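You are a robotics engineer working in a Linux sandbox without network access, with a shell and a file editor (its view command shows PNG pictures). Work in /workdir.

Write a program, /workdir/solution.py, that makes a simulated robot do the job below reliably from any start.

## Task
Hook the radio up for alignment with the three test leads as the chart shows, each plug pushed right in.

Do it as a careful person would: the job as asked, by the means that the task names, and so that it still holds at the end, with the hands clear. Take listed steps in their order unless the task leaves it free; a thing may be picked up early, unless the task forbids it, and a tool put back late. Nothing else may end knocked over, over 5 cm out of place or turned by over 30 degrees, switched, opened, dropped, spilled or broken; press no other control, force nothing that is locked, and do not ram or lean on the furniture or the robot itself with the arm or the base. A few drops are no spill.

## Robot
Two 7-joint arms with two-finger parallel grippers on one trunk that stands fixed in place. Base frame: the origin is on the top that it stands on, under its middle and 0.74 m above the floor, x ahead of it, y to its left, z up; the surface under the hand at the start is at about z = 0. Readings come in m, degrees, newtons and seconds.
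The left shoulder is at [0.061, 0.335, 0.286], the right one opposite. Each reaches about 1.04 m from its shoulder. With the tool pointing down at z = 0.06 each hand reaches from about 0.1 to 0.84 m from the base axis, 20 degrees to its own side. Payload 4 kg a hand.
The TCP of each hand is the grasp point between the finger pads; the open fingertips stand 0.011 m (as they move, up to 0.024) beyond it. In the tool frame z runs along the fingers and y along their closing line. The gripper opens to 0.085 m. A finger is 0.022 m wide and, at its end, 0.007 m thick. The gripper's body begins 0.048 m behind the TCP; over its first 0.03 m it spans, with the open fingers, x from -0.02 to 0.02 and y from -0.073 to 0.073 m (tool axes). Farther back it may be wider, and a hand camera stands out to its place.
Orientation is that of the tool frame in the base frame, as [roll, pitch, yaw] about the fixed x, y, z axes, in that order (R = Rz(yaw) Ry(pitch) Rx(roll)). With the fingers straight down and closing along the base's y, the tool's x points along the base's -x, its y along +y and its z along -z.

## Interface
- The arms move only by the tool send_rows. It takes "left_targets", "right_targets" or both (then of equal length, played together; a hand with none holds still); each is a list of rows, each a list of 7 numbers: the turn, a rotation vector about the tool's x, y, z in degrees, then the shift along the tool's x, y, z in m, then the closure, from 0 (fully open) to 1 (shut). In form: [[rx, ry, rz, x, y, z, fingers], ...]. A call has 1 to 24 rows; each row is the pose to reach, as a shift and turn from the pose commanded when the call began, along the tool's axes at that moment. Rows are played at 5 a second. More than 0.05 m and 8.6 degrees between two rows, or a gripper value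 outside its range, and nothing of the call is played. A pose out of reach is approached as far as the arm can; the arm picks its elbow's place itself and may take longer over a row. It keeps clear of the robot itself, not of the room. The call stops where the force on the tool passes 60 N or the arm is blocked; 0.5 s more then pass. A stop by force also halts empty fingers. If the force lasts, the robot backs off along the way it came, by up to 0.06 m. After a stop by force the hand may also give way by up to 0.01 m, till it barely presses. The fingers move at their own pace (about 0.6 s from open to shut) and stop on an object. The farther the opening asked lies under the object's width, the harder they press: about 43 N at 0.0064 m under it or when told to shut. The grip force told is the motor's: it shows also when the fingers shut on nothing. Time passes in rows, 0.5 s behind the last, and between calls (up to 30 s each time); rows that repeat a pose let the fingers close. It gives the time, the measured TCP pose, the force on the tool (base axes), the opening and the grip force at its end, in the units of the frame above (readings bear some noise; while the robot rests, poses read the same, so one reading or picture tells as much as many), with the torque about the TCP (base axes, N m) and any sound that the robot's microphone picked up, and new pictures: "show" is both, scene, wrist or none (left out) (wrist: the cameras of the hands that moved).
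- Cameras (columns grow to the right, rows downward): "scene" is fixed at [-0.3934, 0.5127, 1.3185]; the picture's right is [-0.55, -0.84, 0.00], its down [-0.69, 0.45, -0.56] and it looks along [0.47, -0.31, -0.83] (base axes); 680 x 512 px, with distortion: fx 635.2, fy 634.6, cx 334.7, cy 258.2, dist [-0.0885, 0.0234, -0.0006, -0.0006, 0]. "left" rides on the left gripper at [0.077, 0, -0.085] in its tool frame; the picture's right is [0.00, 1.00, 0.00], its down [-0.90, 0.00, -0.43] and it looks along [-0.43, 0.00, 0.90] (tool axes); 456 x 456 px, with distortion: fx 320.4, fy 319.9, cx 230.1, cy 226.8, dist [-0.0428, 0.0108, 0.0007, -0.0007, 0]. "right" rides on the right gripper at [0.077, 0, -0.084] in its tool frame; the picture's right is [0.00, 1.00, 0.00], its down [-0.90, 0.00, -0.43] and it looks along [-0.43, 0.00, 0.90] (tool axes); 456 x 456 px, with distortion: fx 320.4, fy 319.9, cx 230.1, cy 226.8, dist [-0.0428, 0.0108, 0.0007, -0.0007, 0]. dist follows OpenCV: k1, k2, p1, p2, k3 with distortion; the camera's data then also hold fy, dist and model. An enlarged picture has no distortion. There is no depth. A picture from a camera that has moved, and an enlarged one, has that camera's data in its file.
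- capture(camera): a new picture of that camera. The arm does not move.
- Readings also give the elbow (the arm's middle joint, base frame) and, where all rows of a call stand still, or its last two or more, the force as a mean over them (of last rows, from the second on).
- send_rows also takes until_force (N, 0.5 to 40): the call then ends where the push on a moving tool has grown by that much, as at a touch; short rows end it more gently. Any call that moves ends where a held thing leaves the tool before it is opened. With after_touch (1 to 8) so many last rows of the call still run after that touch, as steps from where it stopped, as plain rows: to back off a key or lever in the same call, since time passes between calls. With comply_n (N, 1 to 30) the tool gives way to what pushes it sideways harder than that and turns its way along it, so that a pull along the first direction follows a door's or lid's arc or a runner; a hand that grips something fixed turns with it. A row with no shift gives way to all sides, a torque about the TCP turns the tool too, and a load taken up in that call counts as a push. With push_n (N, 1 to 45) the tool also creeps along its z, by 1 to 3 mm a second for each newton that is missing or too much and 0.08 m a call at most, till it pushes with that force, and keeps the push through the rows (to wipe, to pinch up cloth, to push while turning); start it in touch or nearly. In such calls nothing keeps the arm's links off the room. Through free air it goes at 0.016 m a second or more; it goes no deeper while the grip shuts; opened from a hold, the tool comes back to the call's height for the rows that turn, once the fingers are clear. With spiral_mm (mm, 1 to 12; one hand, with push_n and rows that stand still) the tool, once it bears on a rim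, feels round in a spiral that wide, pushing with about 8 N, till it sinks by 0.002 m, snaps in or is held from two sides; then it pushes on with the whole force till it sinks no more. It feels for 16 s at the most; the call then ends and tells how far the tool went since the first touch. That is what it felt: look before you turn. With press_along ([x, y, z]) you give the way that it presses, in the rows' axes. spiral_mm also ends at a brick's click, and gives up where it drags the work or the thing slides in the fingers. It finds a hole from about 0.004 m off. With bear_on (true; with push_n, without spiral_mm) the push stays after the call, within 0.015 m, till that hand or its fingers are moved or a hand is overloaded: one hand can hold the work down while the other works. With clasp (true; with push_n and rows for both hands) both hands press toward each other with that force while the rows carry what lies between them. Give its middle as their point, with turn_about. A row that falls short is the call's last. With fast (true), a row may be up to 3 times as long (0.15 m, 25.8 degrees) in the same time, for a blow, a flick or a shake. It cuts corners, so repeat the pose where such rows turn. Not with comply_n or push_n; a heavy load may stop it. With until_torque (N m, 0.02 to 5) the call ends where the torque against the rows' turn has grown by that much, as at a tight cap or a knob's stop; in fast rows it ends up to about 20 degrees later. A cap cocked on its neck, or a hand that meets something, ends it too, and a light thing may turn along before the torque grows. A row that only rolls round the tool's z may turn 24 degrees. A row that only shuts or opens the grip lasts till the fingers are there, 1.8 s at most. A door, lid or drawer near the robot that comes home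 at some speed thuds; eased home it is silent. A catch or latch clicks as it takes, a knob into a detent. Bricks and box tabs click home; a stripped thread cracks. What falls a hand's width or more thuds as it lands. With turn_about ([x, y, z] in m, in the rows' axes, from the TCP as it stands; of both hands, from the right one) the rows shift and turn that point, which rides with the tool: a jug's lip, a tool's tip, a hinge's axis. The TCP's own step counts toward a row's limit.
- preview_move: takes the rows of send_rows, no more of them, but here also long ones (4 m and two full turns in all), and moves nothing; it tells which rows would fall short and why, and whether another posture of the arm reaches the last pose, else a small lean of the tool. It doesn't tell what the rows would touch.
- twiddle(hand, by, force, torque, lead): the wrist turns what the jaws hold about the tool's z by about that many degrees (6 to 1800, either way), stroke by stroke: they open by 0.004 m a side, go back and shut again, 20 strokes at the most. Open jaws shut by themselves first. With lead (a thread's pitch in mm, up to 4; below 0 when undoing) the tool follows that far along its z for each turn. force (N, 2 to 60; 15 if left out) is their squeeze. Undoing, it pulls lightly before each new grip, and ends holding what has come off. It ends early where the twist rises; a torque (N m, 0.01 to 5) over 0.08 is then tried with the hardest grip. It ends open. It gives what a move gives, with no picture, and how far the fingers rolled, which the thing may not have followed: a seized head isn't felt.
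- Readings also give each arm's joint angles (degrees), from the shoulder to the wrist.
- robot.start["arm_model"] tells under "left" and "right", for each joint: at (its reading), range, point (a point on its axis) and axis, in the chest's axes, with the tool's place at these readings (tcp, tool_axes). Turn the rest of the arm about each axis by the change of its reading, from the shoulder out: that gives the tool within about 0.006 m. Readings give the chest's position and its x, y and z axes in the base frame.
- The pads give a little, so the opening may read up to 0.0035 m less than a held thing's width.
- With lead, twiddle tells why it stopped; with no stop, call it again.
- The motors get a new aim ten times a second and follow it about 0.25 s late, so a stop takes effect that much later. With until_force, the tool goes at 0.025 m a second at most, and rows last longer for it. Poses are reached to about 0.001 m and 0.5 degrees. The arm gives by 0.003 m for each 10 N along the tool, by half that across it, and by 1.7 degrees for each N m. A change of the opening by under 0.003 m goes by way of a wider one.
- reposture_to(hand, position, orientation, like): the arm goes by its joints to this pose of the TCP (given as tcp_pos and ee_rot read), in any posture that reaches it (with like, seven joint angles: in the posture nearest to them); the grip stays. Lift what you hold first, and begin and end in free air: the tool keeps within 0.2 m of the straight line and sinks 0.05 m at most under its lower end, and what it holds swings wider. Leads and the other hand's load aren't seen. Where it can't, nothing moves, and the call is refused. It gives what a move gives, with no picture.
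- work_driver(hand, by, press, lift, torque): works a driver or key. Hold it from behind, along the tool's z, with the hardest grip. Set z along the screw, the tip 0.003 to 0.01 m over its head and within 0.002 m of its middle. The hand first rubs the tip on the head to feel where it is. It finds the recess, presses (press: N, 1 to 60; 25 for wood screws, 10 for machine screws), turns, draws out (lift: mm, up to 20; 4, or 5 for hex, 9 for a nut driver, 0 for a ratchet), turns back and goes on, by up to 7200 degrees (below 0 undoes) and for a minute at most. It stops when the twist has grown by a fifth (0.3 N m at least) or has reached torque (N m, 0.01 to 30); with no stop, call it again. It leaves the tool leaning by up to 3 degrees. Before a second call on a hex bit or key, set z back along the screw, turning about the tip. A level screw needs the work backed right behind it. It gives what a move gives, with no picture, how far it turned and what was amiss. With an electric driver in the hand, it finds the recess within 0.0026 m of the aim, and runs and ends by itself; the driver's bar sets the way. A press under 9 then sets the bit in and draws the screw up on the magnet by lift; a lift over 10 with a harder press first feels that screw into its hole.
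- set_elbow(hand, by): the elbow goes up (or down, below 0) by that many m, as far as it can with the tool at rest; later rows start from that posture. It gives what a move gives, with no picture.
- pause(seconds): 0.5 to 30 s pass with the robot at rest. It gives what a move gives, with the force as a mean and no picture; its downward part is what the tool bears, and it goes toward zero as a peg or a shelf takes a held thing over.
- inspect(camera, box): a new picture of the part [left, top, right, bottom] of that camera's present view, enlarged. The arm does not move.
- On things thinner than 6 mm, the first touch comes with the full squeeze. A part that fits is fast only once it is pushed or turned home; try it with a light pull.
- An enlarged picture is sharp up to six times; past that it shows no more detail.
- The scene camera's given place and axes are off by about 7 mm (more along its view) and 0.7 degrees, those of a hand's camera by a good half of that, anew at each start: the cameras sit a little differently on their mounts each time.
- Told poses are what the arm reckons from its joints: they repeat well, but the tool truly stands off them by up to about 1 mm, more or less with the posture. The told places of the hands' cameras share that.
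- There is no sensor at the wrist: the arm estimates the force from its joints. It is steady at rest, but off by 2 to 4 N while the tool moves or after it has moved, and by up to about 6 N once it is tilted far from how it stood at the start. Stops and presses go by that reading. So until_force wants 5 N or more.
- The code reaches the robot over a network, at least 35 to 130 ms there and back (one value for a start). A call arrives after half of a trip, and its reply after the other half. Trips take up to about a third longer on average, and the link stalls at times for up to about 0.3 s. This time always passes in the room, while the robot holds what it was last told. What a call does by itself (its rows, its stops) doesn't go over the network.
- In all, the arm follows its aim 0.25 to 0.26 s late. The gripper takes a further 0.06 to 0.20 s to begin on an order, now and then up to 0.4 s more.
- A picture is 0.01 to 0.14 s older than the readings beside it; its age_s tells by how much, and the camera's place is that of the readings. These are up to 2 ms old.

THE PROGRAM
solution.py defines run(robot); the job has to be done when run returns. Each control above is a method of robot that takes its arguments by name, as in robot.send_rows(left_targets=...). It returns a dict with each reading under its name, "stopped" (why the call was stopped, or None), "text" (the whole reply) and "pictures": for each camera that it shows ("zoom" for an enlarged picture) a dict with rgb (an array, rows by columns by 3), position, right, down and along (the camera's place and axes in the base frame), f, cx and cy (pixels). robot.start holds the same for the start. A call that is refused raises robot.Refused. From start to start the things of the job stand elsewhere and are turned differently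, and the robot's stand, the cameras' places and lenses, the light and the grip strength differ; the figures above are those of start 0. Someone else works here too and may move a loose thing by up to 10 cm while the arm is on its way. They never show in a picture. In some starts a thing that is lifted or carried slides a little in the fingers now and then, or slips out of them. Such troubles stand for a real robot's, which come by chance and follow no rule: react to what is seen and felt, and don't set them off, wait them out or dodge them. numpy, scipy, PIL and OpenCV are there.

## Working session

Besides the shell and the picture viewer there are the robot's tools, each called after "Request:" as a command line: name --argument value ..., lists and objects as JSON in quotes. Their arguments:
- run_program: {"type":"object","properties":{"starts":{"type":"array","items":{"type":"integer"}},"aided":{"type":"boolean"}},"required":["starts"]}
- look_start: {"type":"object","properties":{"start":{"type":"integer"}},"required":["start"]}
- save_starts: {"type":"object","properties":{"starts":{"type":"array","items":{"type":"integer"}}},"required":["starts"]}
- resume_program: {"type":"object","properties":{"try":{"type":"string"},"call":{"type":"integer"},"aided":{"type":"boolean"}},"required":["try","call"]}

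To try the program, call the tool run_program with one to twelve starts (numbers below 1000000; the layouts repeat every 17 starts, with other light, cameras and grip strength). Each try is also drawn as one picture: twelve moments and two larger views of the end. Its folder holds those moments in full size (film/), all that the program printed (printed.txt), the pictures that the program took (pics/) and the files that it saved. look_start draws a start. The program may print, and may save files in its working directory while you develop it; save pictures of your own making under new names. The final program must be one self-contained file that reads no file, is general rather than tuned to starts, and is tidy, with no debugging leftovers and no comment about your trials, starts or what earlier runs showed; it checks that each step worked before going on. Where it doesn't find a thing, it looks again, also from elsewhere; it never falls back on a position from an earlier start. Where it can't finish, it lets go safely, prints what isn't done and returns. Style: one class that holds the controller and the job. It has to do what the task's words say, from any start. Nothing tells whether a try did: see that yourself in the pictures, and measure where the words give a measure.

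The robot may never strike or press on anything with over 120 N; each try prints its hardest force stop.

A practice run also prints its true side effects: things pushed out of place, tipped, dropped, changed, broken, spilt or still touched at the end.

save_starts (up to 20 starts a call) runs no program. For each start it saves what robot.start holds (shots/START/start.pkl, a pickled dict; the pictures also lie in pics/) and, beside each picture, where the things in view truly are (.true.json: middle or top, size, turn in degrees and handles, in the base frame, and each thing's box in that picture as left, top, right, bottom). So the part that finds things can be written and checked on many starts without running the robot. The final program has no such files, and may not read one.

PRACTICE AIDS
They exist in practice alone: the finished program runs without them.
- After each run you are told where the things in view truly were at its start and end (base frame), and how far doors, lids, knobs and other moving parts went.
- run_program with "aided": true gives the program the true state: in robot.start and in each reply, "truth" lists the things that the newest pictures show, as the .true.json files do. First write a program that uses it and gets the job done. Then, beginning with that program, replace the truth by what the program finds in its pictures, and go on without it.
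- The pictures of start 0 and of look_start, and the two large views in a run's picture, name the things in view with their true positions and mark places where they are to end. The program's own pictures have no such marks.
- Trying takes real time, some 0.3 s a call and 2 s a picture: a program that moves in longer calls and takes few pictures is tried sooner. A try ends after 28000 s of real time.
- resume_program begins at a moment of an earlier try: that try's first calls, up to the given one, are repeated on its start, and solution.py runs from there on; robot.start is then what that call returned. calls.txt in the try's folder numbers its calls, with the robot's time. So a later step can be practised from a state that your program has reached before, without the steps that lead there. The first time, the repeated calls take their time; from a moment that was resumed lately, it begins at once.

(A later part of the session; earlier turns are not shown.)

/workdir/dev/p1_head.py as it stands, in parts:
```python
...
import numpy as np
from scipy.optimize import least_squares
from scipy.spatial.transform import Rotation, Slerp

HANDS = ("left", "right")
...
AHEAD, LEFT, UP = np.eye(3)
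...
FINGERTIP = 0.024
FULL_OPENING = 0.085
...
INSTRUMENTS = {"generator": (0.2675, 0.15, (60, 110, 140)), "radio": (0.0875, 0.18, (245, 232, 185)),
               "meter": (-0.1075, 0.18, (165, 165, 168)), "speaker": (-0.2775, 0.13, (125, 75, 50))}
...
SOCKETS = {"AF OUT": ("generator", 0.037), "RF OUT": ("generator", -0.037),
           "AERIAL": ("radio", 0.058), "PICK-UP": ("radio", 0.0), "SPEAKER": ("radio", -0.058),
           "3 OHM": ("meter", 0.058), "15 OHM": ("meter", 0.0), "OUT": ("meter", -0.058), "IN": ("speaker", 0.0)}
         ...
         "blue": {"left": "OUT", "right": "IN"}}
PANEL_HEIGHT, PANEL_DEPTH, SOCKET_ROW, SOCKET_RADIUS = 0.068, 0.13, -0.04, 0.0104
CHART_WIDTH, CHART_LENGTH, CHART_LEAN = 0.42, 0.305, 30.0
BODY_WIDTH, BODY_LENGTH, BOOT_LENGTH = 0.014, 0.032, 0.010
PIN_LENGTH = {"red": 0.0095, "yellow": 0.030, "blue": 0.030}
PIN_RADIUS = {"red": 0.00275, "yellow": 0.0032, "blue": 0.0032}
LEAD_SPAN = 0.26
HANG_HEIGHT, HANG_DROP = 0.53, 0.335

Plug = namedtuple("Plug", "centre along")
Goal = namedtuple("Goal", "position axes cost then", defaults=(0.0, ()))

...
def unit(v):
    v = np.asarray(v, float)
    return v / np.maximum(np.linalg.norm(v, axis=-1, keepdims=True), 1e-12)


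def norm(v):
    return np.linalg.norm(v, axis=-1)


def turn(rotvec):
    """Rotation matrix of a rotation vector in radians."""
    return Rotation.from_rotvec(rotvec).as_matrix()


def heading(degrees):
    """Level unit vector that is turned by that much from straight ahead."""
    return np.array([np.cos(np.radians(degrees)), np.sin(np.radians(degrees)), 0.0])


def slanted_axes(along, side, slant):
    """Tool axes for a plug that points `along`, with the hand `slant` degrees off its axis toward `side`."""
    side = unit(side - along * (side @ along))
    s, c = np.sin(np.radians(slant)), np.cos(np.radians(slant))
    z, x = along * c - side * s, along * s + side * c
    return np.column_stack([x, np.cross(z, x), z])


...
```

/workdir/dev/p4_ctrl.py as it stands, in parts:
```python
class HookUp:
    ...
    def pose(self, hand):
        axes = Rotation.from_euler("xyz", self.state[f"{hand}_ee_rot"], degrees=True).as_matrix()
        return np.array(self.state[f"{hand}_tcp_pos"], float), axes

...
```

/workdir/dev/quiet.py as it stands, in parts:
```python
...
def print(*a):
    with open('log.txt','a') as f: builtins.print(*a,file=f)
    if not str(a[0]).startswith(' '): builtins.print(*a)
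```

View /workdir/dev/v.png

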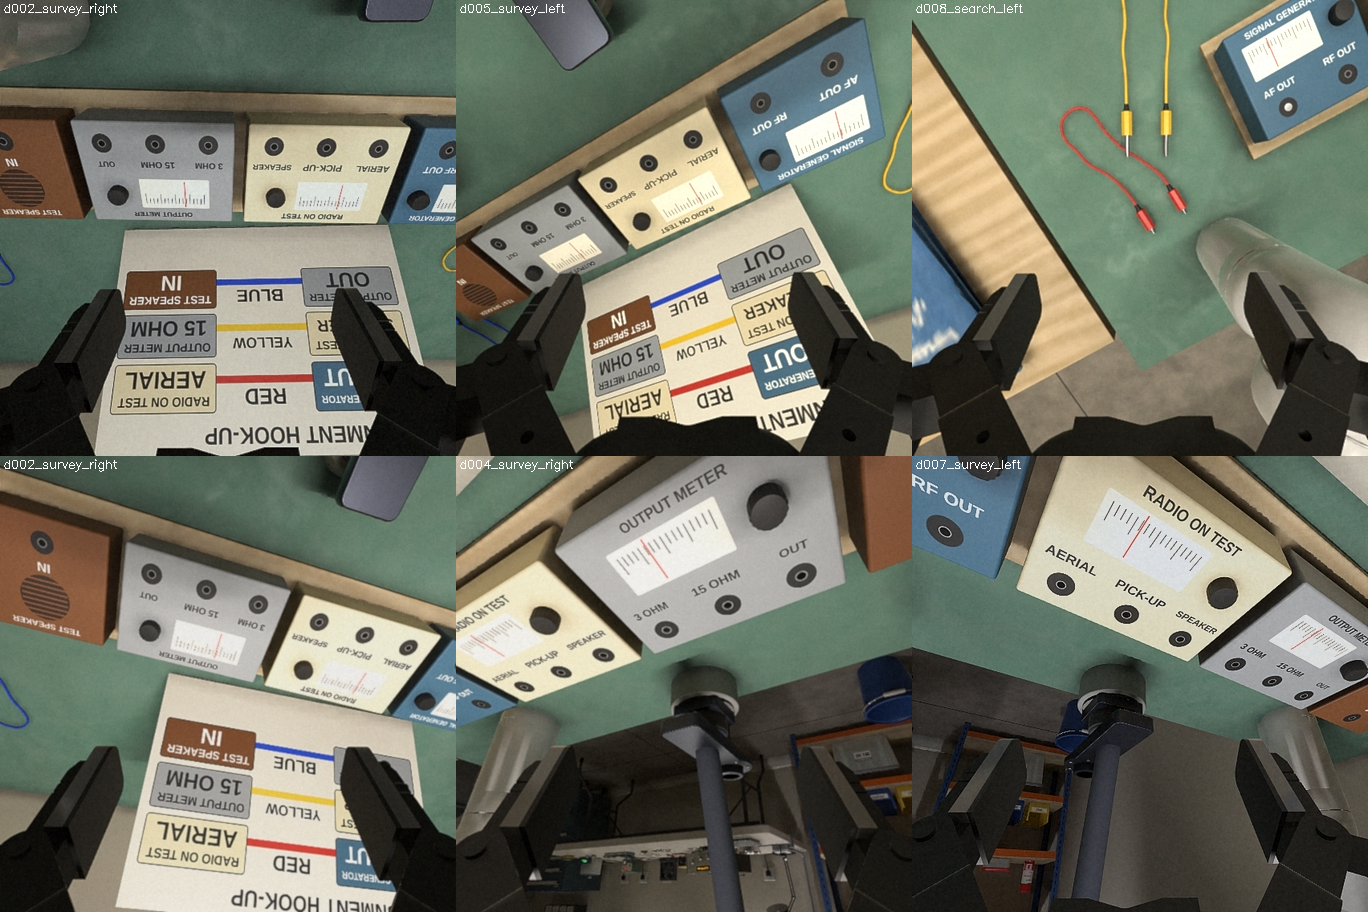

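```bash
cd /workdir && cat > dev/t.py <<'E'
import pickle,numpy as np,cv2
ims=[]
for f,bs in [('runs/012_start0/d005_survey_left.pkl',[(40,265),(325,260)]),('runs/012_start0/d008_search_left.pkl',[(40,265)])]:
    d=pickle.load(open(f,'rb'))
    for x,y in bs:
        im=d['pic']['rgb'][y:y+125,x:x+100,::-1]; im=(255*(im/255.)**.6).astype(np.uint8)
        ims.append(cv2.resize(im,None,fx=4,fy=4,interpolation=cv2.INTER_CUBIC))
top=np.hstack(ims)
ims=[]
for f in ['runs/012_start0/d010_near_left.pkl','runs/012_start0/d014_near_right.pkl','runs/012_start0/d009_far_left.pkl']:
    ims.append(cv2.resize(np.ascontiguousarray(pickle.load(open(f,'rb'))['pic']['rgb'][...,::-1]),(400,400)))
cv2.imwrite('dev/v.png',np.vstack([top,np.hstack(ims)]))
E
python3 dev/t.py
```

```text
(no output)
```

View /workdir/dev/v.png

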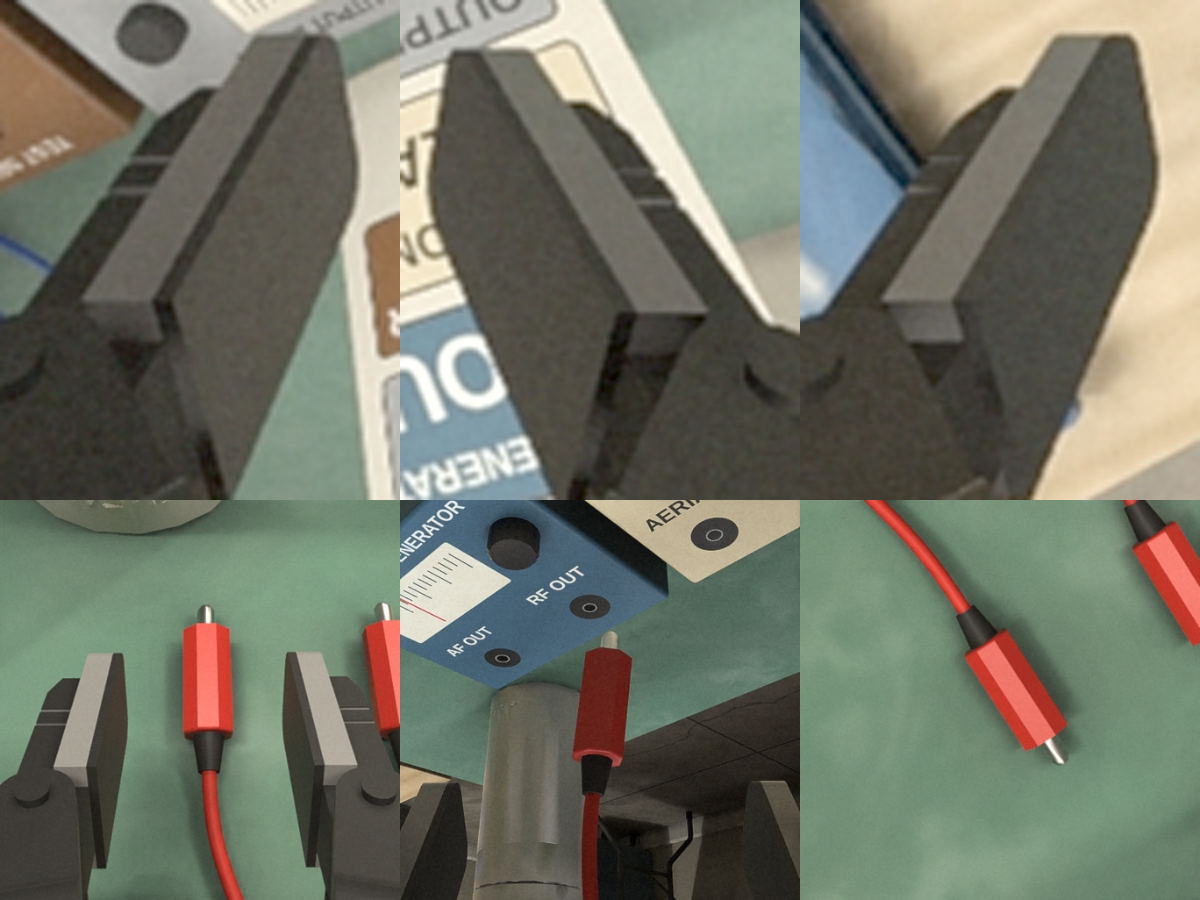

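```bash
cd /workdir && cat > dev/p3_vis.py <<'E'


def place_frame(place):
    """Origin and axes of a place (x, y, turn) on the bench."""
    return np.array([place[0], place[1], 0.0]), turn(UP * np.radians(place[2]))


def placed(place, points):
    origin, axes = place_frame(place)
    return origin + points @ axes.T


def chart_frame(place):
    """Origin (middle of the lower edge) and axes of the leaning chart."""
    origin, axes = place_frame(place)
    return origin, axes @ turn(LEFT * np.radians(CHART_LEAN))


def grip_place(slant, depth):
    """Middle of the plug's body in the tool frame, its axis `depth` inside the foremost corner of the pads."""
    s, c = np.sin(np.radians(slant)), np.cos(np.radians(slant))
    corner = np.array([-0.011 * np.clip((90 - slant) / 25, -1, 1), 0, FINGERTIP])
    return corner + depth * np.array([c, 0, -s]) + 0.003 * np.array([s, 0, c])


def grip_slant(grip):
    return np.degrees(np.arctan2(grip.along[0], grip.along[2]))


# ---------------------------------------------------------------- pictures

def picture_axes(picture):
    return np.column_stack([picture["right"], picture["down"], picture["along"]])


def project(view, points):
    local = (points - view.position) @ view.axes
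    return view.centre + view.focal * local[..., :2] / np.maximum(local[..., 2:], 1e-3)


def sight_line(view, pixel):
    return unit(view.axes @ np.r_[(pixel - view.centre) / view.focal, 1])


def scale_at(view, point):
    """Pixels for each metre at that point."""
    return view.focal / max((point - view.position) @ view.axes[:, 2], 0.03)


def sample(image, pixels):
    """Values of a picture at rows of pixels; NaN outside it."""
    return cv2.remap(image, np.float32(pixels), None, cv2.INTER_LINEAR, borderValue=(np.nan,) * 3)


def tint(view, colour):
    """How much each pixel has the lead's colour, from 0 to 1."""
    hue, saturation, value = cv2.split(cv2.cvtColor(cv2.GaussianBlur(view.rgb, (0, 0), 0.9), cv2.COLOR_RGB2HSV))
    middle, spread = HUES[colour]
    off = ((hue - middle + 180) % 360 - 180) / spread
    return np.clip((saturation * value / (value + 8) - 0.25) / 0.4, 0, 1) / (1 + off ** 4)


def gloom(view):
    """How dark and grey each pixel is, as sockets and fingers are."""
    _, saturation, value = cv2.split(cv2.cvtColor(cv2.GaussianBlur(view.rgb, (0, 0), 0.9), cv2.COLOR_RGB2HSV))
    return -np.log(value + 8) - saturation * value / (value + 8)


def grid(*ranges):
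    return np.stack(np.meshgrid(*ranges, indexing="ij"), -1).reshape(-1, len(ranges))


def around(reach, step):
    return np.arange(-reach, reach + step / 2, step)


def ring(radius, count, height=0.0):
    return np.array([radius * heading((k + 0.5) * 360 / count) + height * UP for k in range(count)])


def plug_corners(centre, axes):
    """Corners of a plug's eight-sided body. Its pin points along z."""
    radius, half = BODY_WIDTH / 2 / np.cos(np.pi / 8), BODY_LENGTH / 2
    return centre + np.vstack([ring(radius, 8, half), ring(radius, 8, -half)]) @ axes.T


def outline(view, corners, count=80):
    """Points round the outline of a convex body, as weights of its corners, and their normals in the picture."""
    pixels = project(view, corners)
    hull = cv2.convexHull(np.float32(pixels), returnPoints=False).ravel()
    sides = pixels[np.roll(hull, -1)] - pixels[hull]
    way = np.r_[0, np.cumsum(norm(sides) + 1e-6)]
    share, side = np.modf(np.interp((np.arange(count) + 0.5) / count * way[-1], way, np.arange(len(way))))
    side, one = side.astype(int), np.eye(len(corners))
    weights = (1 - share[:, None]) * one[hull[side]] + share[:, None] * one[np.roll(hull, -1)[side]]
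    return weights, unit(sides[side, ::-1] * [1, -1])


def outline_scores(view, shade, corners, shifts):
    """For each shift of a body, the share of its outline across which the shade falls off."""
    weights, normals = outline(view, corners)
    pixels = project(view, weights @ corners + shifts[:, None])
    step = 0.0008 * scale_at(view, corners[0]) * normals
    fall = sample(shade, pixels - step) - sample(shade, pixels + step)
    return np.clip(np.nan_to_num(fall) / 0.3, -1, 1).mean(1)


def trace(view, shade, corners, reach):
    """Edges of the shade within `reach` pixels of a body's outline: the weights, normals and pixels of those found."""
    weights, normals = outline(view, corners)
    pixels = project(view, weights @ corners)
    steps = np.arange(-int(reach) - 2, int(reach) + 3)
    profile = sample(shade, pixels[:, None] + steps[:, None] * normals[:, None])
    fall = np.nan_to_num(profile[:, :-4] - profile[:, 4:]) * (1 - 0.4 * (steps[2:-2] / reach) ** 2)
    pixels = pixels + steps[2:-2][fall.argmax(1), None] * normals
    colours = sample(view.rgb, pixels[:, None] + np.linspace(-3, 3, 13)[:, None] * normals[:, None])
    colours -= colours[:, -1:]
    inside = (colours * colours[:, :1]).sum(2) / ((colours[:, :1] ** 2).sum(2) + 1e-6)
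    fine = inside.sum(1) / 2 - 3.25
    found = (fall.max(1) > 0.1) & (np.abs(fine) < 2.5)
    return weights[found], normals[found], (pixels + fine[:, None] * normals)[found]


def fit_outlines(sights, bodies, doubt, reach, first=None):
    """Fits numbers so that the outlines of convex bodies lie on edges.

    `bodies` gives for these numbers the corners of one body for each sight (a view and its shade). The numbers are
    zero to within their doubt, and the edges are within `reach` at first. Returns the numbers and, for each sight,
    the share of the outline that lies on an edge.
    """
    def misses(numbers):
        return [((project(view, weights @ corners) - pixels) * normals).sum(1)
                for (view, _), corners, (weights, normals, pixels) in zip(sights, bodies(numbers * doubt), edges)]

    doubt = np.asarray(doubt, float)
    numbers = np.zeros(len(doubt)) if first is None else first / doubt
    for share in (1, 1, 0.6, 0.4, 0.2, 0.1, 0, 0):
        shapes = bodies(numbers * doubt)
        reaches = [3 + share * reach * scale_at(view, corners[0]) for (view, _), corners in zip(sights, shapes)]
        edges = [trace(*sight, corners, pixels) for sight, corners, pixels in zip(sights, shapes, reaches)]
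        slack = np.concatenate([np.full(len(edge[0]), pixels / 4) for edge, pixels in zip(edges, reaches)])
        miss, step = np.concatenate(misses(numbers)), np.zeros(len(doubt))
        slopes = np.array([np.concatenate(misses(numbers + 0.01 * one)) - miss for one in np.eye(len(doubt))]) / 0.01
        for _ in range(5):
            weighted = slopes / (slack ** 2 * (1 + ((miss + step @ slopes) / (2 * slack)) ** 2) ** 2)
            step = -np.linalg.solve(weighted @ slopes.T + np.eye(len(doubt)), weighted @ miss + numbers)
        numbers = numbers + step
    return numbers * doubt, np.array([np.exp(-(miss / 1.2) ** 2).sum() / 80 for miss in misses(numbers)])
E
python3 - <<'E'
import re
s=open('/workdir/dev/p1_head.py').read()
s=s.replace('''LEAD_SPAN = 0.26
''','''HUES = {"red": (1.0, 13.0), "yellow": (47.0, 20.0), "blue": (232.0, 17.0)}
SLANTS = (30, 35, 40, 45)
LEAD_SPAN = 0.26
''').replace('''Goal = namedtuple''','''View = namedtuple("View", "rgb position axes focal centre")
Goal = namedtuple''').replace("from scipy.optimize import least_squares\n","")
open('/workdir/dev/p1_head.py','w').write(s)
E
cat > dev/lib.py <<'E'
import pickle,glob,json,sys,time
for _f in ('p1_head','p2_room','p3_vis'): exec(compile(open(f'/workdir/dev/{_f}.py').read(),_f,'exec'))
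np.set_printoptions(suppress=True,linewidth=200,precision=2)
def mkview(p,shift=np.zeros(3)):
    rgb=p['rgb']
    if 'dist' in p:
        K=np.array([[p['f'],0,p['cx']],[0,p['fy'],p['cy']],[0,0,1]]); K2=K.copy(); K2[1,1]=p['f']
        rgb=cv2.undistort(rgb,K,np.array(p['dist']),None,K2)
    A=picture_axes(p)
    return View(np.float32(rgb),np.array(p['position'])+shift,A,p['f'],np.array([p['cx'],p['cy']]))
def pose(st,h): return np.array(st[h+'_tcp_pos']),Rotation.from_euler('xyz',st[h+'_ee_rot'],degrees=True).as_matrix()
def draw(view,shapes,text='',gamma=.7,size=None):
    im=np.ascontiguousarray((255*(view.rgb[...,::-1]/255)**gamma).astype(np.uint8))
    for c in shapes:
        w,n=outline(view,c)
        for p in project(view,w@c): cv2.circle(im,tuple(int(round(x*16)) for x in np.clip(p,-1e4,1e4)),10,(0,255,0),-1,cv2.LINE_AA,4)
    if size: im=cv2.resize(im,(size,size),interpolation=cv2.INTER_AREA)
    cv2.putText(im,text,(3,12),0,.4,(255,0,255),1); return im
def mont(ims,nc,out='/workdir/dev/v.png'):
    ims=list(ims)
    while len(ims)%nc: ims.append(ims[0]*0)
    cv2.imwrite(out,np.vstack([np.hstack(ims[i:i+nc]) for i in range(0,len(ims),nc)]))
E
cat > dev/t.py <<'E'
exec(open('/workdir/dev/lib.py').read())
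def pads(w,m):
    th,ch,ln,hx=0.007+m[0],0.002+m[1],0.0375+m[2],.011+m[3]
    prof=[(s*x,z) for s in(-1,1) for x,z in ((hx,.011-ln),(hx,.011-ch),(hx-ch,.011))]
    return [np.array([(x,s*(y+m[4]*(z-.011)),z) for x,z in prof for y in (w/2,w/2+th)]) for s in(-1,1)]
def cal(view,st,h,free):
    tcp,A=pose(st,h); sh=gloom(view); w=0.085
    S=grid(*[around(.01,.001)]*3)
    sc=sum(outline_scores(view,sh,tcp+c@A.T,S@A.T) for c in pads(w,np.zeros(5)))
    x,q=fit_outlines([(view,sh)]*2,lambda x:[tcp+(c+x[:3])@A.T for c in pads(w,x[3:])],[.004]*3+[free]*4+[free*20],.001,np.r_[S[sc.argmax()],np.zeros(5)])
    return x,q,[tcp+(c+x[:3])@A.T for c in pads(w,x[3:])],sc.max()/2
ims=[];X=[]
for f in sorted(glob.glob('runs/012_start*/d00[2-8]_*')):
    d=pickle.load(open(f,'rb')); v=mkview(d['pic']); x,q,sh,sc=cal(v,d['st'],d['cam'],.001)
    print(f[9:],x*1000,q,round(sc,2))
    if len(ims)<4: ims.append(cv2.resize(draw(v,sh)[240:420],None,fx=1.5,fy=1.5))
for s in range(17):
    st=pickle.load(open(f'shots/{s}/start.pkl','rb'))
    for h in HANDS:
        x,q,sh,sc=cal(mkview(st['pictures'][h]),st,h,.001); X.append(np.r_[x*1000,q])
X=np.array(X); print(X.mean(0),X.std(0),np.median(X,0),np.abs(X).max(0),sep='\n')
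mont(ims,2)
E
python3 dev/t.py
```

```text
start0/d002_survey_right.pkl [-4.78 -0.33  4.87  3.33  1.18 -0.71 -0.08 -4.14] [0.57 0.51] 0.61
start0/d003_survey_right.pkl [-5.51 -0.02  4.84  3.49  0.57 -0.41 -0.21 -5.14] [0.55 0.55] 0.61
start0/d004_survey_right.pkl [-2.45 -0.31  5.06  0.02  0.28 -1.94  2.13  4.87] [0.61 0.34] 0.57
start0/d005_survey_left.pkl [-1.38  0.33  9.08  3.38  0.27 -0.1  -0.35 -0.76] [0.55 0.51] 0.62
start0/d006_survey_left.pkl [-1.14  0.41  9.38  2.85  1.29  0.5   0.02 -5.36] [0.56 0.56] 0.61
start0/d007_survey_left.pkl [ 1.95  0.64  9.45  0.01  0.41 -2.05  1.86  7.3 ] [0.55 0.54] 0.54
start0/d008_search_left.pkl [ 1.12  0.49  9.52 -0.21  0.43 -2.46  1.96 10.93] [0.46 0.53] 0.55
start11/d002_survey_right.pkl [ 0.97 -4.61 -6.58  2.02  2.29 -0.73  0.45 -2.9 ] [0.59 0.49] 0.6
start11/d003_survey_right.pkl [-4.86 -6.78 -0.58  0.25  0.68  1.99  0.01 10.92] [0.64 0.42] 0.63
start11/d004_survey_right.pkl [-8.51 -4.22  1.75  0.18 -1.28  1.07 -0.29  2.17] [0.5  0.49] 0.48
start11/d005_survey_left.pkl [ 5.17  0.35  1.06  2.57  1.41 -0.76 -0.05 -4.38] [0.64 0.64] 0.56
start11/d006_survey_left.pkl [ 4.67  0.58  0.5   2.86  1.22 -0.69 -0.26 -0.62] [0.63 0.61] 0.65
start11/d007_survey_left.pkl [ 6.82  0.67  1.    0.7   0.97 -2.55  1.04 -2.61] [0.58 0.68] 0.67
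start11/d008_search_left.pkl [ 6.74  0.71  1.19 -0.75  0.73 -0.92  1.89 -0.51] [0.56 0.61] 0.61
start3/d002_survey_right.pkl [-2.63  0.86 -0.71  3.56  0.56 -0.29 -0.38 -2.71] [0.61 0.61] 0.67
start3/d003_survey_right.pkl [-2.27  0.34 -0.87  3.1   1.14  1.72 -0.06 -2.77] [0.58 0.59] 0.63
start3/d004_survey_right.pkl [-5.96  0.57  0.21 -1.68 -1.23  2.14 -1.18 -0.26] [0.5  0.45] 0.53
start3/d005_survey_left.pkl [-7.06 -1.72 10.22  0.1   0.8   1.52  0.04  5.77] [0.38 0.43] 0.59
start3/d006_survey_left.pkl [-2.29 -3.85  3.79  3.58  0.66 -0.49 -0.26 -3.49] [0.6  0.41] 0.63
start3/d007_survey_left.pkl [-0.27 -4.26  4.03  1.04  1.47 -2.51  1.65 -5.94] [0.46 0.5 ] 0.55
start3/d008_search_left.pkl [-1.86 -4.13  3.85  2.05  0.08 -0.15  0.63  1.06] [0.52 0.42] 0.6
[ 0.58 -0.51  1.56  1.95  0.83 -0.13  0.48 -1.45  0.57  0.58]
[3.79 2.67 4.8  2.   0.79 0.73 1.15 3.15 0.07 0.07]
[ 0.68  0.04  1.34  3.25  0.65 -0.28 -0.18 -1.04  0.59  0.61]
[ 8.68  6.99  9.96  4.13  4.06  2.28  2.67 12.17  0.7   0.67]
```

View /workdir/dev/v.png

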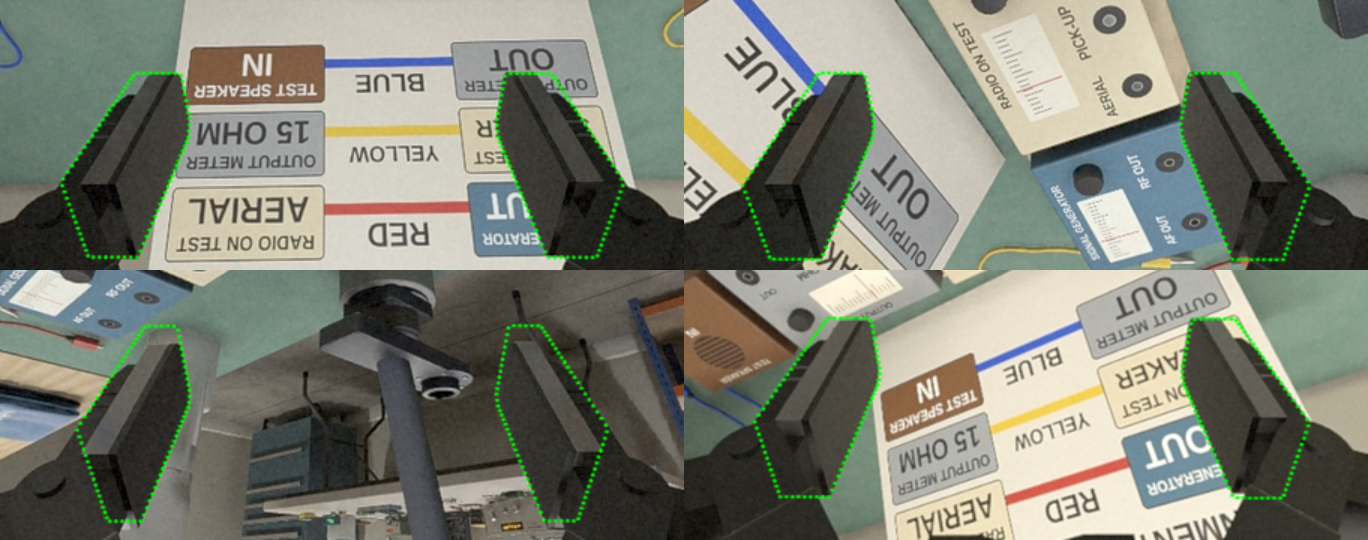

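```bash
cd /workdir && cat > dev/t.py <<'E'
exec(open('/workdir/dev/lib.py').read())
def pads(w,m):
    ch,hx=0.003+m[0],.011+m[1]
    prof=[(s*x,0,z) for s in(-1,1) for x,z in ((hx,-.03),(hx,-ch),(hx-.3*ch,-.3*ch),(hx-ch,0))]+[(hx,.005,-ch),(hx-.3*ch,.005,-.3*ch)]
    return [(np.array(prof)+[0,w/2,.011])*[1,s,1] for s in(-1,1)]
def cal(view,st,h,free):
    tcp,A=pose(st,h); sh=gloom(view); w=0.085
    S=grid(*[around(.012,.001)]*3)
    sc=sum(outline_scores(view,sh,tcp+c@A.T,S@A.T) for c in pads(w,np.zeros(5)))
    x,q=fit_outlines([(view,sh)]*2,lambda x:[tcp+(c+x[:3])@A.T for c in pads(w,x[3:])],[.004]*3+[free]*2,.0005,np.r_[S[sc.argmax()],np.zeros(2)])
    return x,q,[tcp+(c+x[:3])@A.T for c in pads(w,x[3:])],sc.max()/2
ims=[];X=[]
for f in sorted(glob.glob('runs/012_start*/d00[2-8]_*')):
    d=pickle.load(open(f,'rb')); v=mkview(d['pic']); x,q,sh,sc=cal(v,d['st'],d['cam'],.00001)
    print(f[9:],x[:3]*1000,q,round(sc,2))
    if len(ims)<4: ims.append(cv2.resize(draw(v,sh)[240:420],None,fx=1.5,fy=1.5))
for s in range(17):
    st=pickle.load(open(f'shots/{s}/start.pkl','rb'))
    for h in HANDS:
        x,q,sh,sc=cal(mkview(st['pictures'][h]),st,h,.001); X.append(np.r_[x*1000,q])
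X=np.array(X); print(X.mean(0),X.std(0),np.median(X,0),np.abs(X).max(0),sep='\n')
mont(ims,2)
E
python3 dev/t.py
```

```text
start0/d002_survey_right.pkl [-4.7  -0.4   4.39] [0.45 0.39] 0.62
start0/d003_survey_right.pkl [-5.17 -0.   -4.23] [0.45 0.42] 0.64
start0/d004_survey_right.pkl [-4.85 -0.29  4.54] [0.48 0.3 ] 0.53
start0/d005_survey_left.pkl [-1.14  0.32  8.52] [0.5  0.38] 0.65
start0/d006_survey_left.pkl [-1.12  0.36  9.07] [0.49 0.42] 0.66
start0/d007_survey_left.pkl [-0.38  0.63  8.94] [0.5  0.45] 0.64
start0/d008_search_left.pkl [-1.47  0.48  9.  ] [0.49 0.4 ] 0.65
start11/d002_survey_right.pkl [ 0.7  -4.73 -6.99] [0.43 0.42] 0.61
start11/d003_survey_right.pkl [-0.08 -3.95 -6.46] [0.46 0.39] 0.57
start11/d004_survey_right.pkl [-0.01 -3.78 -6.1 ] [0.38 0.4 ] 0.54
start11/d005_survey_left.pkl [5.34 0.4  0.74] [0.48 0.46] 0.67
start11/d006_survey_left.pkl [4.89 0.63 0.27] [0.47 0.48] 0.64
start11/d007_survey_left.pkl [5.84 0.7  0.83] [0.46 0.5 ] 0.6
start11/d008_search_left.pkl [4.73 0.72 0.89] [0.47 0.51] 0.61
start3/d002_survey_right.pkl [-2.24  0.9  -0.95] [0.47 0.43] 0.64
start3/d003_survey_right.pkl [-2.17  0.4  -1.02] [0.43 0.47] 0.59
start3/d004_survey_right.pkl [-3.32  1.69  0.96] [0.16 0.32] 0.39
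start3/d005_survey_left.pkl [-2.47 -4.02  3.6 ] [0.34 0.38] 0.62
start3/d006_survey_left.pkl [-2.17 -3.99  3.61] [0.47 0.36] 0.67
start3/d007_survey_left.pkl [-1.64 -4.32  3.72] [0.35 0.49] 0.59
start3/d008_search_left.pkl [-2.96 -4.38  3.8 ] [0.53 0.33] 0.62
[ 0.17 -0.46 -0.33  0.18 -0.24  0.52  0.51]
[3.78 2.56 5.88 0.69 0.4  0.04 0.06]
[ 0.21 -0.25 -0.22  0.44 -0.37  0.52  0.53]
[11.74  7.09 12.62  1.79  1.13  0.57  0.57]
```

View /workdir/dev/v.png

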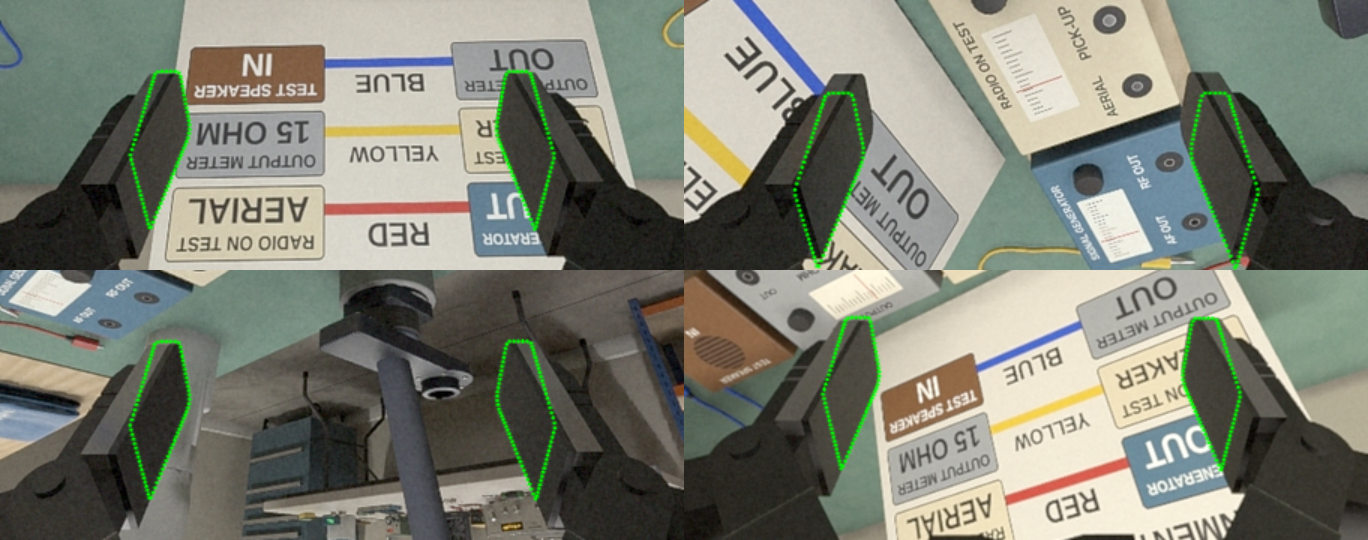

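```bash
cd /workdir && cat >> dev/p3_vis.py <<'E'


def see_fingers(view, tcp, axes):
    """How far off their true place (tool axes) the wide open fingertips appear; None if they are not seen well."""
    edge = np.array([(-10.7, 0, -35), (-10.7, 0, -3.3), (-9.7, 0, -1), (-7.4, 0, 0), (7.4, 0, 0), (9.7, 0, -1),
                     (9.7, 6, -1)]) / 1000 + [0, FULL_OPENING / 2, 0.011]
    fingers, shade = [tcp + (edge * [1, side, 1]) @ axes.T for side in (-1, 1)], gloom(view)
    shifts = grid(around(0.011, 0.001), around(0.011, 0.001), around(0.021, 0.0015)) @ view.axes.T
    first = shifts[sum(outline_scores(view, shade, finger, shifts) for finger in fingers).argmax()]
    shift, shares = fit_outlines([(view, shade)] * 2, lambda shift: fingers + shift, [0.005] * 3, 0.0005, first)
    return shift @ axes if shares.min() > 0.35 else None


def socket_corners(mouth):
    return mouth + ring(SOCKET_RADIUS, 40)


def see_socket(view, mouth, reach):
    """Where on the panel the socket near `mouth` appears; None if it is not seen well."""
    shade, shifts = gloom(view), grid(around(reach, 0.001), around(reach, 0.001), [0.0])
    corners = socket_corners(mouth)
    first = shifts[outline_scores(view, shade, corners, shifts).argmax()]
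    shift, shares = fit_outlines([(view, shade)], lambda shift: corners + shift, [0.01, 0.01, 0.001], 0.001, first)
    return mouth + shift if shares[0] > 0.35 else None
E
cat >> dev/lib.py <<'E'
def tplaces(T):
    out={}
    for t in T:
        for k in INSTRUMENTS:
            if k in t['name']: out[k]=np.array([*t['centre'][:2],t.get('yaw',0)+90])
    return out
def tsock(places,name):
    k,o=SOCKETS[name]; return placed(places[k],np.array([SOCKET_ROW,o,PANEL_HEIGHT]))
def calib(run):
    out={}
    for h,k in (('right',2),('left',5)):
        d=pickle.load(open(glob.glob(f'{run}/d00{k}_*')[0],'rb')); out[h]=see_fingers(mkview(d['pic']),*pose(d['st'],h))
    return out
def load(f,cal):
    d=pickle.load(open(f,'rb')); return d,mkview(d['pic'],-pose(d['st'],d['cam'])[1]@cal[d['cam']])
def tplugs(T,colour):
    out=[]
    for t in T:
        if t['name']==colour+' plug':
            ti=np.radians(t['tilt']); d=heading(t['yaw']+270)*np.sin(ti)-UP*np.cos(ti)
            if t['tilt']<30: d=-UP
            out.append((Plug(np.array(t['centre'])-d*(PIN_LENGTH[colour]-.01)/2,d),t))
    return out
E
cat > dev/t.py <<'E'
exec(open('/workdir/dev/lib.py').read())
E=[]
for run in sorted(glob.glob('runs/012_start*')):
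  cal=calib(run)
  for f in sorted(glob.glob(run+'/d00[2-8]_*')):
    d=pickle.load(open(f,'rb')); v=mkview(d['pic']); tcp,A=pose(d['st'],d['cam']); t=time.time(); x=see_fingers(v,tcp,A); t=time.time()-t
    m=(v.position-tcp)@A
    d,v=load(f,cal); pl=tplaces(d['truth']); e=[]
    for n in SOCKETS:
        if SOCKETS[n][0] in pl:
            s=see_socket(v,tsock(pl,n),.012)
            if s is not None: e.append((s-tsock(pl,n))*1000)
    print(f[9:],m*1000,None if x is None else (m-x)*1000,len(e),np.mean(e,0),np.std(e,0),round(t,2))
X=[]
for s in range(17):
    st=pickle.load(open(f'shots/{s}/start.pkl','rb'))
    for h in HANDS: X.append(see_fingers(mkview(st['pictures'][h]),*pose(st,h)))
print(sum(x is None for x in X)); X=np.array([x for x in X if x is not None])*1000; print(X.mean(0),X.std(0),np.abs(X).max(0))
E
OMP_NUM_THREADS=1 python3 dev/t.py
```

```text
Traceback (most recent call last):
  File "/workdir/dev/t.py", line 11, in <module>
    s=see_socket(v,tsock(pl,n),.012)
  File "p3_vis", line 171, in see_socket
  File "p3_vis", line 140, in fit_outlines
  File "p3_vis", line 110, in trace
  File "p3_vis", line 90, in outline
cv2.error: OpenCV(4.12.0) /io/opencv/modules/imgproc/src/convhull.cpp:143: error: (-215:Assertion failed) total >= 0 && (depth == CV_32F || depth == CV_32S) in function 'convexHull'
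```

```bash
cd /workdir && sed -i 's/lambda shift: corners + shift, \[0.01, 0.01, 0.001\]/lambda shift: [corners + shift], [0.01, 0.01, 0.001]/' dev/p3_vis.py && OMP_NUM_THREADS=1 python3 dev/t.py
```

```text
start0/d002_survey_right.pkl [ 77.68   0.15 -83.41] [ 82.6    0.53 -88.07] 8 [-0.01 -1.65  1.09] [0.9  1.71 0.42] 0.14
start0/d003_survey_right.pkl [ 77.12   0.63 -83.17] [ 82.59   0.71 -88.05] 7 [ 0.57 -0.48  1.99] [0.66 1.83 0.82] 0.14
start0/d004_survey_right.pkl [ 77.38   0.14 -83.03] None 8 [1.31 0.74 2.  ] [1.49 1.65 1.32] 0.14
start0/d005_survey_left.pkl [ 76.58  -0.2  -83.1 ] [ 77.94  -0.5  -92.18] 8 [-0.29  0.54  1.17] [1.31 1.5  0.44] 0.14
start0/d006_survey_left.pkl [ 76.74  -0.17 -82.87] [ 78.02  -0.54 -92.2 ] 7 [0.61 1.68 1.69] [1.16 1.74 0.85] 0.14
start0/d007_survey_left.pkl [ 77.4    0.21 -82.99] [ 77.99  -0.44 -92.13] 8 [2.6  5.78 1.15] [0.53 2.81 1.46] 0.15
start0/d008_search_left.pkl [ 76.35   0.03 -82.94] [ 78.06  -0.47 -92.13] 2 [2.2  1.71 1.29] [0.05 0.8  0.05] 0.14
start11/d002_survey_right.pkl [ 77.86  -0.33 -84.  ] [ 77.5    4.39 -77.06] 7 [-1.91 -2.22  0.83] [0.72 1.79 0.42] 0.15
start11/d003_survey_right.pkl [ 77.09   0.46 -83.36] [ 77.46   4.41 -77.24] 7 [-0.25 -3.38  1.48] [0.87 2.57 1.22] 0.14
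start11/d004_survey_right.pkl [ 77.45   0.54 -83.53] None 8 [ 2.53 -4.08  1.09] [0.76 2.57 1.2 ] 0.15
start11/d005_survey_left.pkl [ 76.99   0.06 -83.21] [ 71.93  -0.33 -84.02] 8 [-0.08 -1.14  0.93] [0.33 1.5  0.57] 0.15
start11/d006_survey_left.pkl [ 76.53   0.13 -83.63] [ 71.92  -0.49 -83.88] 8 [ 0.48 -0.78  1.28] [0.52 1.77 0.46] 0.14
start11/d007_survey_left.pkl [ 77.58   0.22 -83.23] [ 72.06  -0.48 -84.  ] 8 [ 1.53 -0.25  1.03] [1.39 1.57 1.53] 0.15
start11/d008_search_left.pkl [ 76.48   0.15 -83.04] [ 71.94  -0.55 -84.12] 1 [-0.22  1.2   1.33] [0. 0. 0.] 0.15
start3/d002_survey_right.pkl [ 76.48   0.26 -83.1 ] [ 79.02  -0.61 -82.19] 7 [-1.82  0.54  1.34] [0.32 1.45 0.22] 0.17
start3/d003_survey_right.pkl [ 76.55  -0.42 -83.2 ] [ 78.99  -0.81 -82.24] 8 [-1.02 -1.78  1.97] [0.55 1.31 1.  ] 0.14
start3/d004_survey_right.pkl [ 77.8   -0.23 -83.74] None 7 [ 2.59 -3.68  1.51] [0.64 1.84 0.85] 0.14
start3/d005_survey_left.pkl [ 76.93   0.1  -83.12] [ 79.47   4.11 -87.13] 8 [ 0.65 -2.64  1.31] [0.65 1.63 0.46] 0.14
start3/d006_survey_left.pkl [ 77.19   0.37 -83.39] None 7 [-2.36 -0.48  2.  ] [1.32 2.05 0.95] 0.14
start3/d007_survey_left.pkl [ 77.49  -0.2  -83.55] None 8 [-0.66  3.52  2.1 ] [2.48 1.5  1.21] 0.14
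start3/d008_search_left.pkl [ 76.46   0.05 -83.36] [ 79.55   4.36 -87.39] 4 [-5.06 -0.26  0.87] [0.49 1.25 0.1 ] 0.15
2
[-0.13 -0.61  1.31] [3.69 2.59 5.04] [11.73  7.07 12.87]
```

```bash
cd /workdir && cat > dev/t.py <<'E'
exec(open('/workdir/dev/lib.py').read())
from scipy.optimize import least_squares
obs=[];cams=[];names=list(SOCKETS);R=[]
for run in sorted(glob.glob('runs/012_start*')):
  cal=calib(run)
  for f in sorted(glob.glob(run+'/d00[2-8]_*')):
    d,v=load(f,cal); pl=tplaces(d['truth']); key=run+d['cam']
    if key not in cams: cams.append(key)
    for n in SOCKETS:
        if SOCKETS[n][0] in pl:
            s=see_socket(v,tsock(pl,n),.012)
            if s is None: continue
            x,q=fit_outlines([(v,gloom(v))],lambda x:[s+[x[0],x[1],0]+ring(SOCKET_RADIUS+x[2],40)],[.003]*3,.0005)
            if q[0]>.8: obs.append((cams.index(key),names.index(n),v,tsock(pl,n),project(v,s+[x[0],x[1],0]),(SOCKET_RADIUS+x[2])*scale_at(v,s)))
def parts(x):
    out=[]
    for c,n,v,p,px,r in obs:
        e=x[23+7*c:30+7*c]
        piv=np.array([0,.025,.12]); A=v.axes@turn(e[:3]*.007)
        v2=v._replace(axes=A,position=v.position+v.axes@piv-A@piv+v.axes@(e[3:6]*.0005+x[20:23]*.003),focal=v.focal*(1+e[6]*.003+x[19]*.01))
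        P=p+np.array([x[n],x[9+n],x[18]])*.003
        out.append((project(v2,P)-px,r/scale_at(v2,P),scale_at(v2,P)))
    return out
r=least_squares(lambda x:np.r_[np.concatenate([o[0] for o in parts(x)])/.6,x],np.zeros(23+42))
x=r.x; print(len(obs),np.std(r.fun[:2*len(obs)])*.6); print(names); print(x[:9]*3,x[9:18]*3,x[18]*3,x[19],x[20:23]*3,sep='\n'); print(x[23:].reshape(6,7)*[.4,.4,.4,.5,.5,.5,.3])
o=parts(x); rr=np.array([a[1] for a in o]); sc=np.array([a[2] for a in o]); print(np.polyfit(1/sc,rr,1)*[1,1000],rr.std()*1000)
E
OMP_NUM_THREADS=1 python3 dev/t.py
```

```text
136 0.5603186544649239
['AF OUT', 'RF OUT', 'AERIAL', 'PICK-UP', 'SPEAKER', '3 OHM', '15 OHM', 'OUT', 'IN']
[-0.   -0.02  0.53  0.32  0.13  0.23  0.03 -0.23 -0.04]
[ 0.71 -0.87  2.1  -0.09 -2.05  1.59 -0.5  -2.4   0.08]
-0.7913460782048067
-0.062149921530519264
[-0.33 -0.36 -0.22]
[[ 0.09  0.1   0.3   0.43 -0.35 -0.8   0.01]
 [-0.11 -0.06  0.44 -0.05  0.82  0.25 -0.23]
 [-0.63  0.32 -0.13 -0.85 -0.17  0.14 -0.37]
 [ 0.02  0.21  0.02 -0.72 -0.49 -0.31  0.28]
 [-0.21 -0.26 -0.04  0.4   0.18  0.3   0.27]
 [ 0.17  0.65 -0.15  0.78 -0.01  0.42  0.03]]
[-0.03 10.95] 0.18525697046859582
```

```bash
cd /workdir && sed -i 's/0\.058)/0.06)/g; s/0\.037)/0.0375)/g; s/-0.04, 0.0104/-0.04, 0.011/' dev/p1_head.py && grep -n "0.06)\|0.0375\|0.011" dev/p1_head.py && sed -i 's/P=p+np.array(\[x\[n\],x\[9+n\],x\[18\]\])\*.003/P=p+np.array([0,0,x[18]])*.003/' dev/t.py && OMP_NUM_THREADS=1 python3 dev/t.py | tail -10; cat > dev/t2.py <<'E'
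exec(open('/workdir/dev/lib.py').read())
def axes_of(along,top=UP): return slanted_axes(along,top+1e-3*AHEAD,0)
def body(c,A,m):
    r=(BODY_WIDTH+m[0])/2/np.cos(np.pi/8); h=(BODY_LENGTH+m[1])/2
    return c+np.vstack([ring(r,8,h-.0004-m[2]),ring(r-.0004-m[2],8,h),ring(r,8,.0008+m[3]-h),ring(r-.0008-m[3],8,-h)])@A.T
ims=[]
for run in sorted(glob.glob('runs/012_start*')):
  cal=calib(run)
  for f in sorted(glob.glob(run+'/d0[0-9]*_near*')+glob.glob(run+'/d0[0-9]*_far*')):
    d,v=load(f,cal); col=d['colour']; P=tplugs(d['truth'],col)
    if not P: continue
    p,t=min(P,key=lambda p:norm(p[0].centre-d['target']))
    if t['tilt']<80: continue
    A=axes_of(p.along); sh=tint(v,col)
    B=lambda x:[body(p.centre+A@x[:3],A@turn(x[3:6]),x[6:])]
    x,q=fit_outlines([(v,sh)],B,[.0005,.005,.005,.1,.01,.05]+[1e-5]*4,.005)
    x,q2=fit_outlines([(v,sh)],B,[.0001,.005,.005,.1,.01,.05]+[1e-3,1e-3,1e-5,1e-5],.0005,x)
    print(f[9:],col,x[:3]*1000,np.degrees(x[3:6]),x[6:8]*1000,q,q2)
    c=project(v,p.centre).astype(int); im=draw(v,B(x),gamma=1)
    if 'near' in f: ims.append(cv2.resize(cv2.getRectSubPix(im,(110,330),(int(c[0]),int(c[1])-45)),None,fx=2,fy=2,interpolation=cv2.INTER_CUBIC))
mont(ims[:6],6)
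E
OMP_NUM_THREADS=1 python3 dev/t2.py
```

```text
28:SOCKETS = {"AF OUT": ("generator", 0.0375), "RF OUT": ("generator", -0.0375),
29:           "AERIAL": ("radio", 0.06), "PICK-UP": ("radio", 0.0), "SPEAKER": ("radio", -0.06),
30:           "3 OHM": ("meter", 0.06), "15 OHM": ("meter", 0.0), "OUT": ("meter", -0.06), "IN": ("speaker", 0.0)}
34:PANEL_HEIGHT, PANEL_DEPTH, SOCKET_ROW, SOCKET_RADIUS = 0.068, 0.13, -0.04, 0.011
-0.7845584238082173
-0.18760831363136332
[-0.54 -0.41  0.4 ]
[[ 0.08  0.16  0.28  0.57 -0.32 -0.6  -0.  ]
 [-0.09 -0.01  0.46 -0.14  0.73  0.05 -0.17]
 [-0.65  0.38 -0.16 -0.7  -0.16  0.33 -0.41]
 [ 0.03  0.28  0.03 -0.91 -0.59 -0.45  0.3 ]
 [-0.19 -0.21 -0.07  0.56  0.38  0.41  0.22]
 [ 0.18  0.71 -0.14  0.6  -0.06  0.27  0.05]]
[ 0.01 10.91] 0.18126217585230628
start0/d009_far_left.pkl red [-0.   -0.38  0.85] [ 0.87  0.34 -1.89] [-0.16 -0.97] [0.84] [0.93]
start0/d010_near_left.pkl red [-0.    0.49 -0.87] [ 0.67 -0.01  0.17] [-0.11 -0.44] [0.85] [0.86]
start11/d009_far_left.pkl red [-0.   -0.38 -0.54] [-0.15  0.23 -0.26] [-0.49  0.01] [0.96] [0.97]
start11/d010_near_left.pkl red [-0.    0.69 -1.4 ] [ 0.13 -0.05  0.03] [-0.04 -0.48] [0.86] [0.86]
start11/d027_far_right.pkl blue [-0.   -2.45  1.42] [-0.42 -0.2   0.13] [-0.09 -0.55] [0.91] [0.96]
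start11/d028_near_right.pkl blue [-0.    0.22  0.91] [-0.43  0.11  0.59] [-0.2  -2.26] [0.78] [0.85]
start11/d045_far_left.pkl yellow [-0.   -1.31 -2.03] [ 0.12  0.23 -0.18] [-0.27  0.19] [0.96] [0.96]
start11/d046_near_left.pkl yellow [-0.    0.02 -2.01] [0.1  0.   0.17] [ 0.04 -0.09] [0.88] [0.88]
start3/d009_far_left.pkl red [-0.   -3.12  3.8 ] [0.07 0.53 0.05] [-0.14 -0.48] [0.92] [0.95]
start3/d010_near_left.pkl red [-0.   -1.    0.28] [0.58 0.04 0.28] [-0.1  -1.92] [0.85] [0.87]
start3/d029_far_right.pkl blue [-0.   -0.07  0.12] [ 0.43 -0.07  0.41] [-0.02 -1.84] [0.83] [0.88]
start3/d030_near_right.pkl blue [-0.    0.11 -0.45] [0.14 0.27 0.49] [-0.05 -1.51] [0.84] [0.88]
start3/d049_far_left.pkl yellow [-0.   -1.39  3.54] [-0.55  0.54  0.12] [-0.13 -0.88] [0.85] [0.89]
start3/d050_near_left.pkl yellow [-0.   -0.56 -1.45] [-0.15  0.07  0.15] [-0.15 -0.18] [0.86] [0.89]
```

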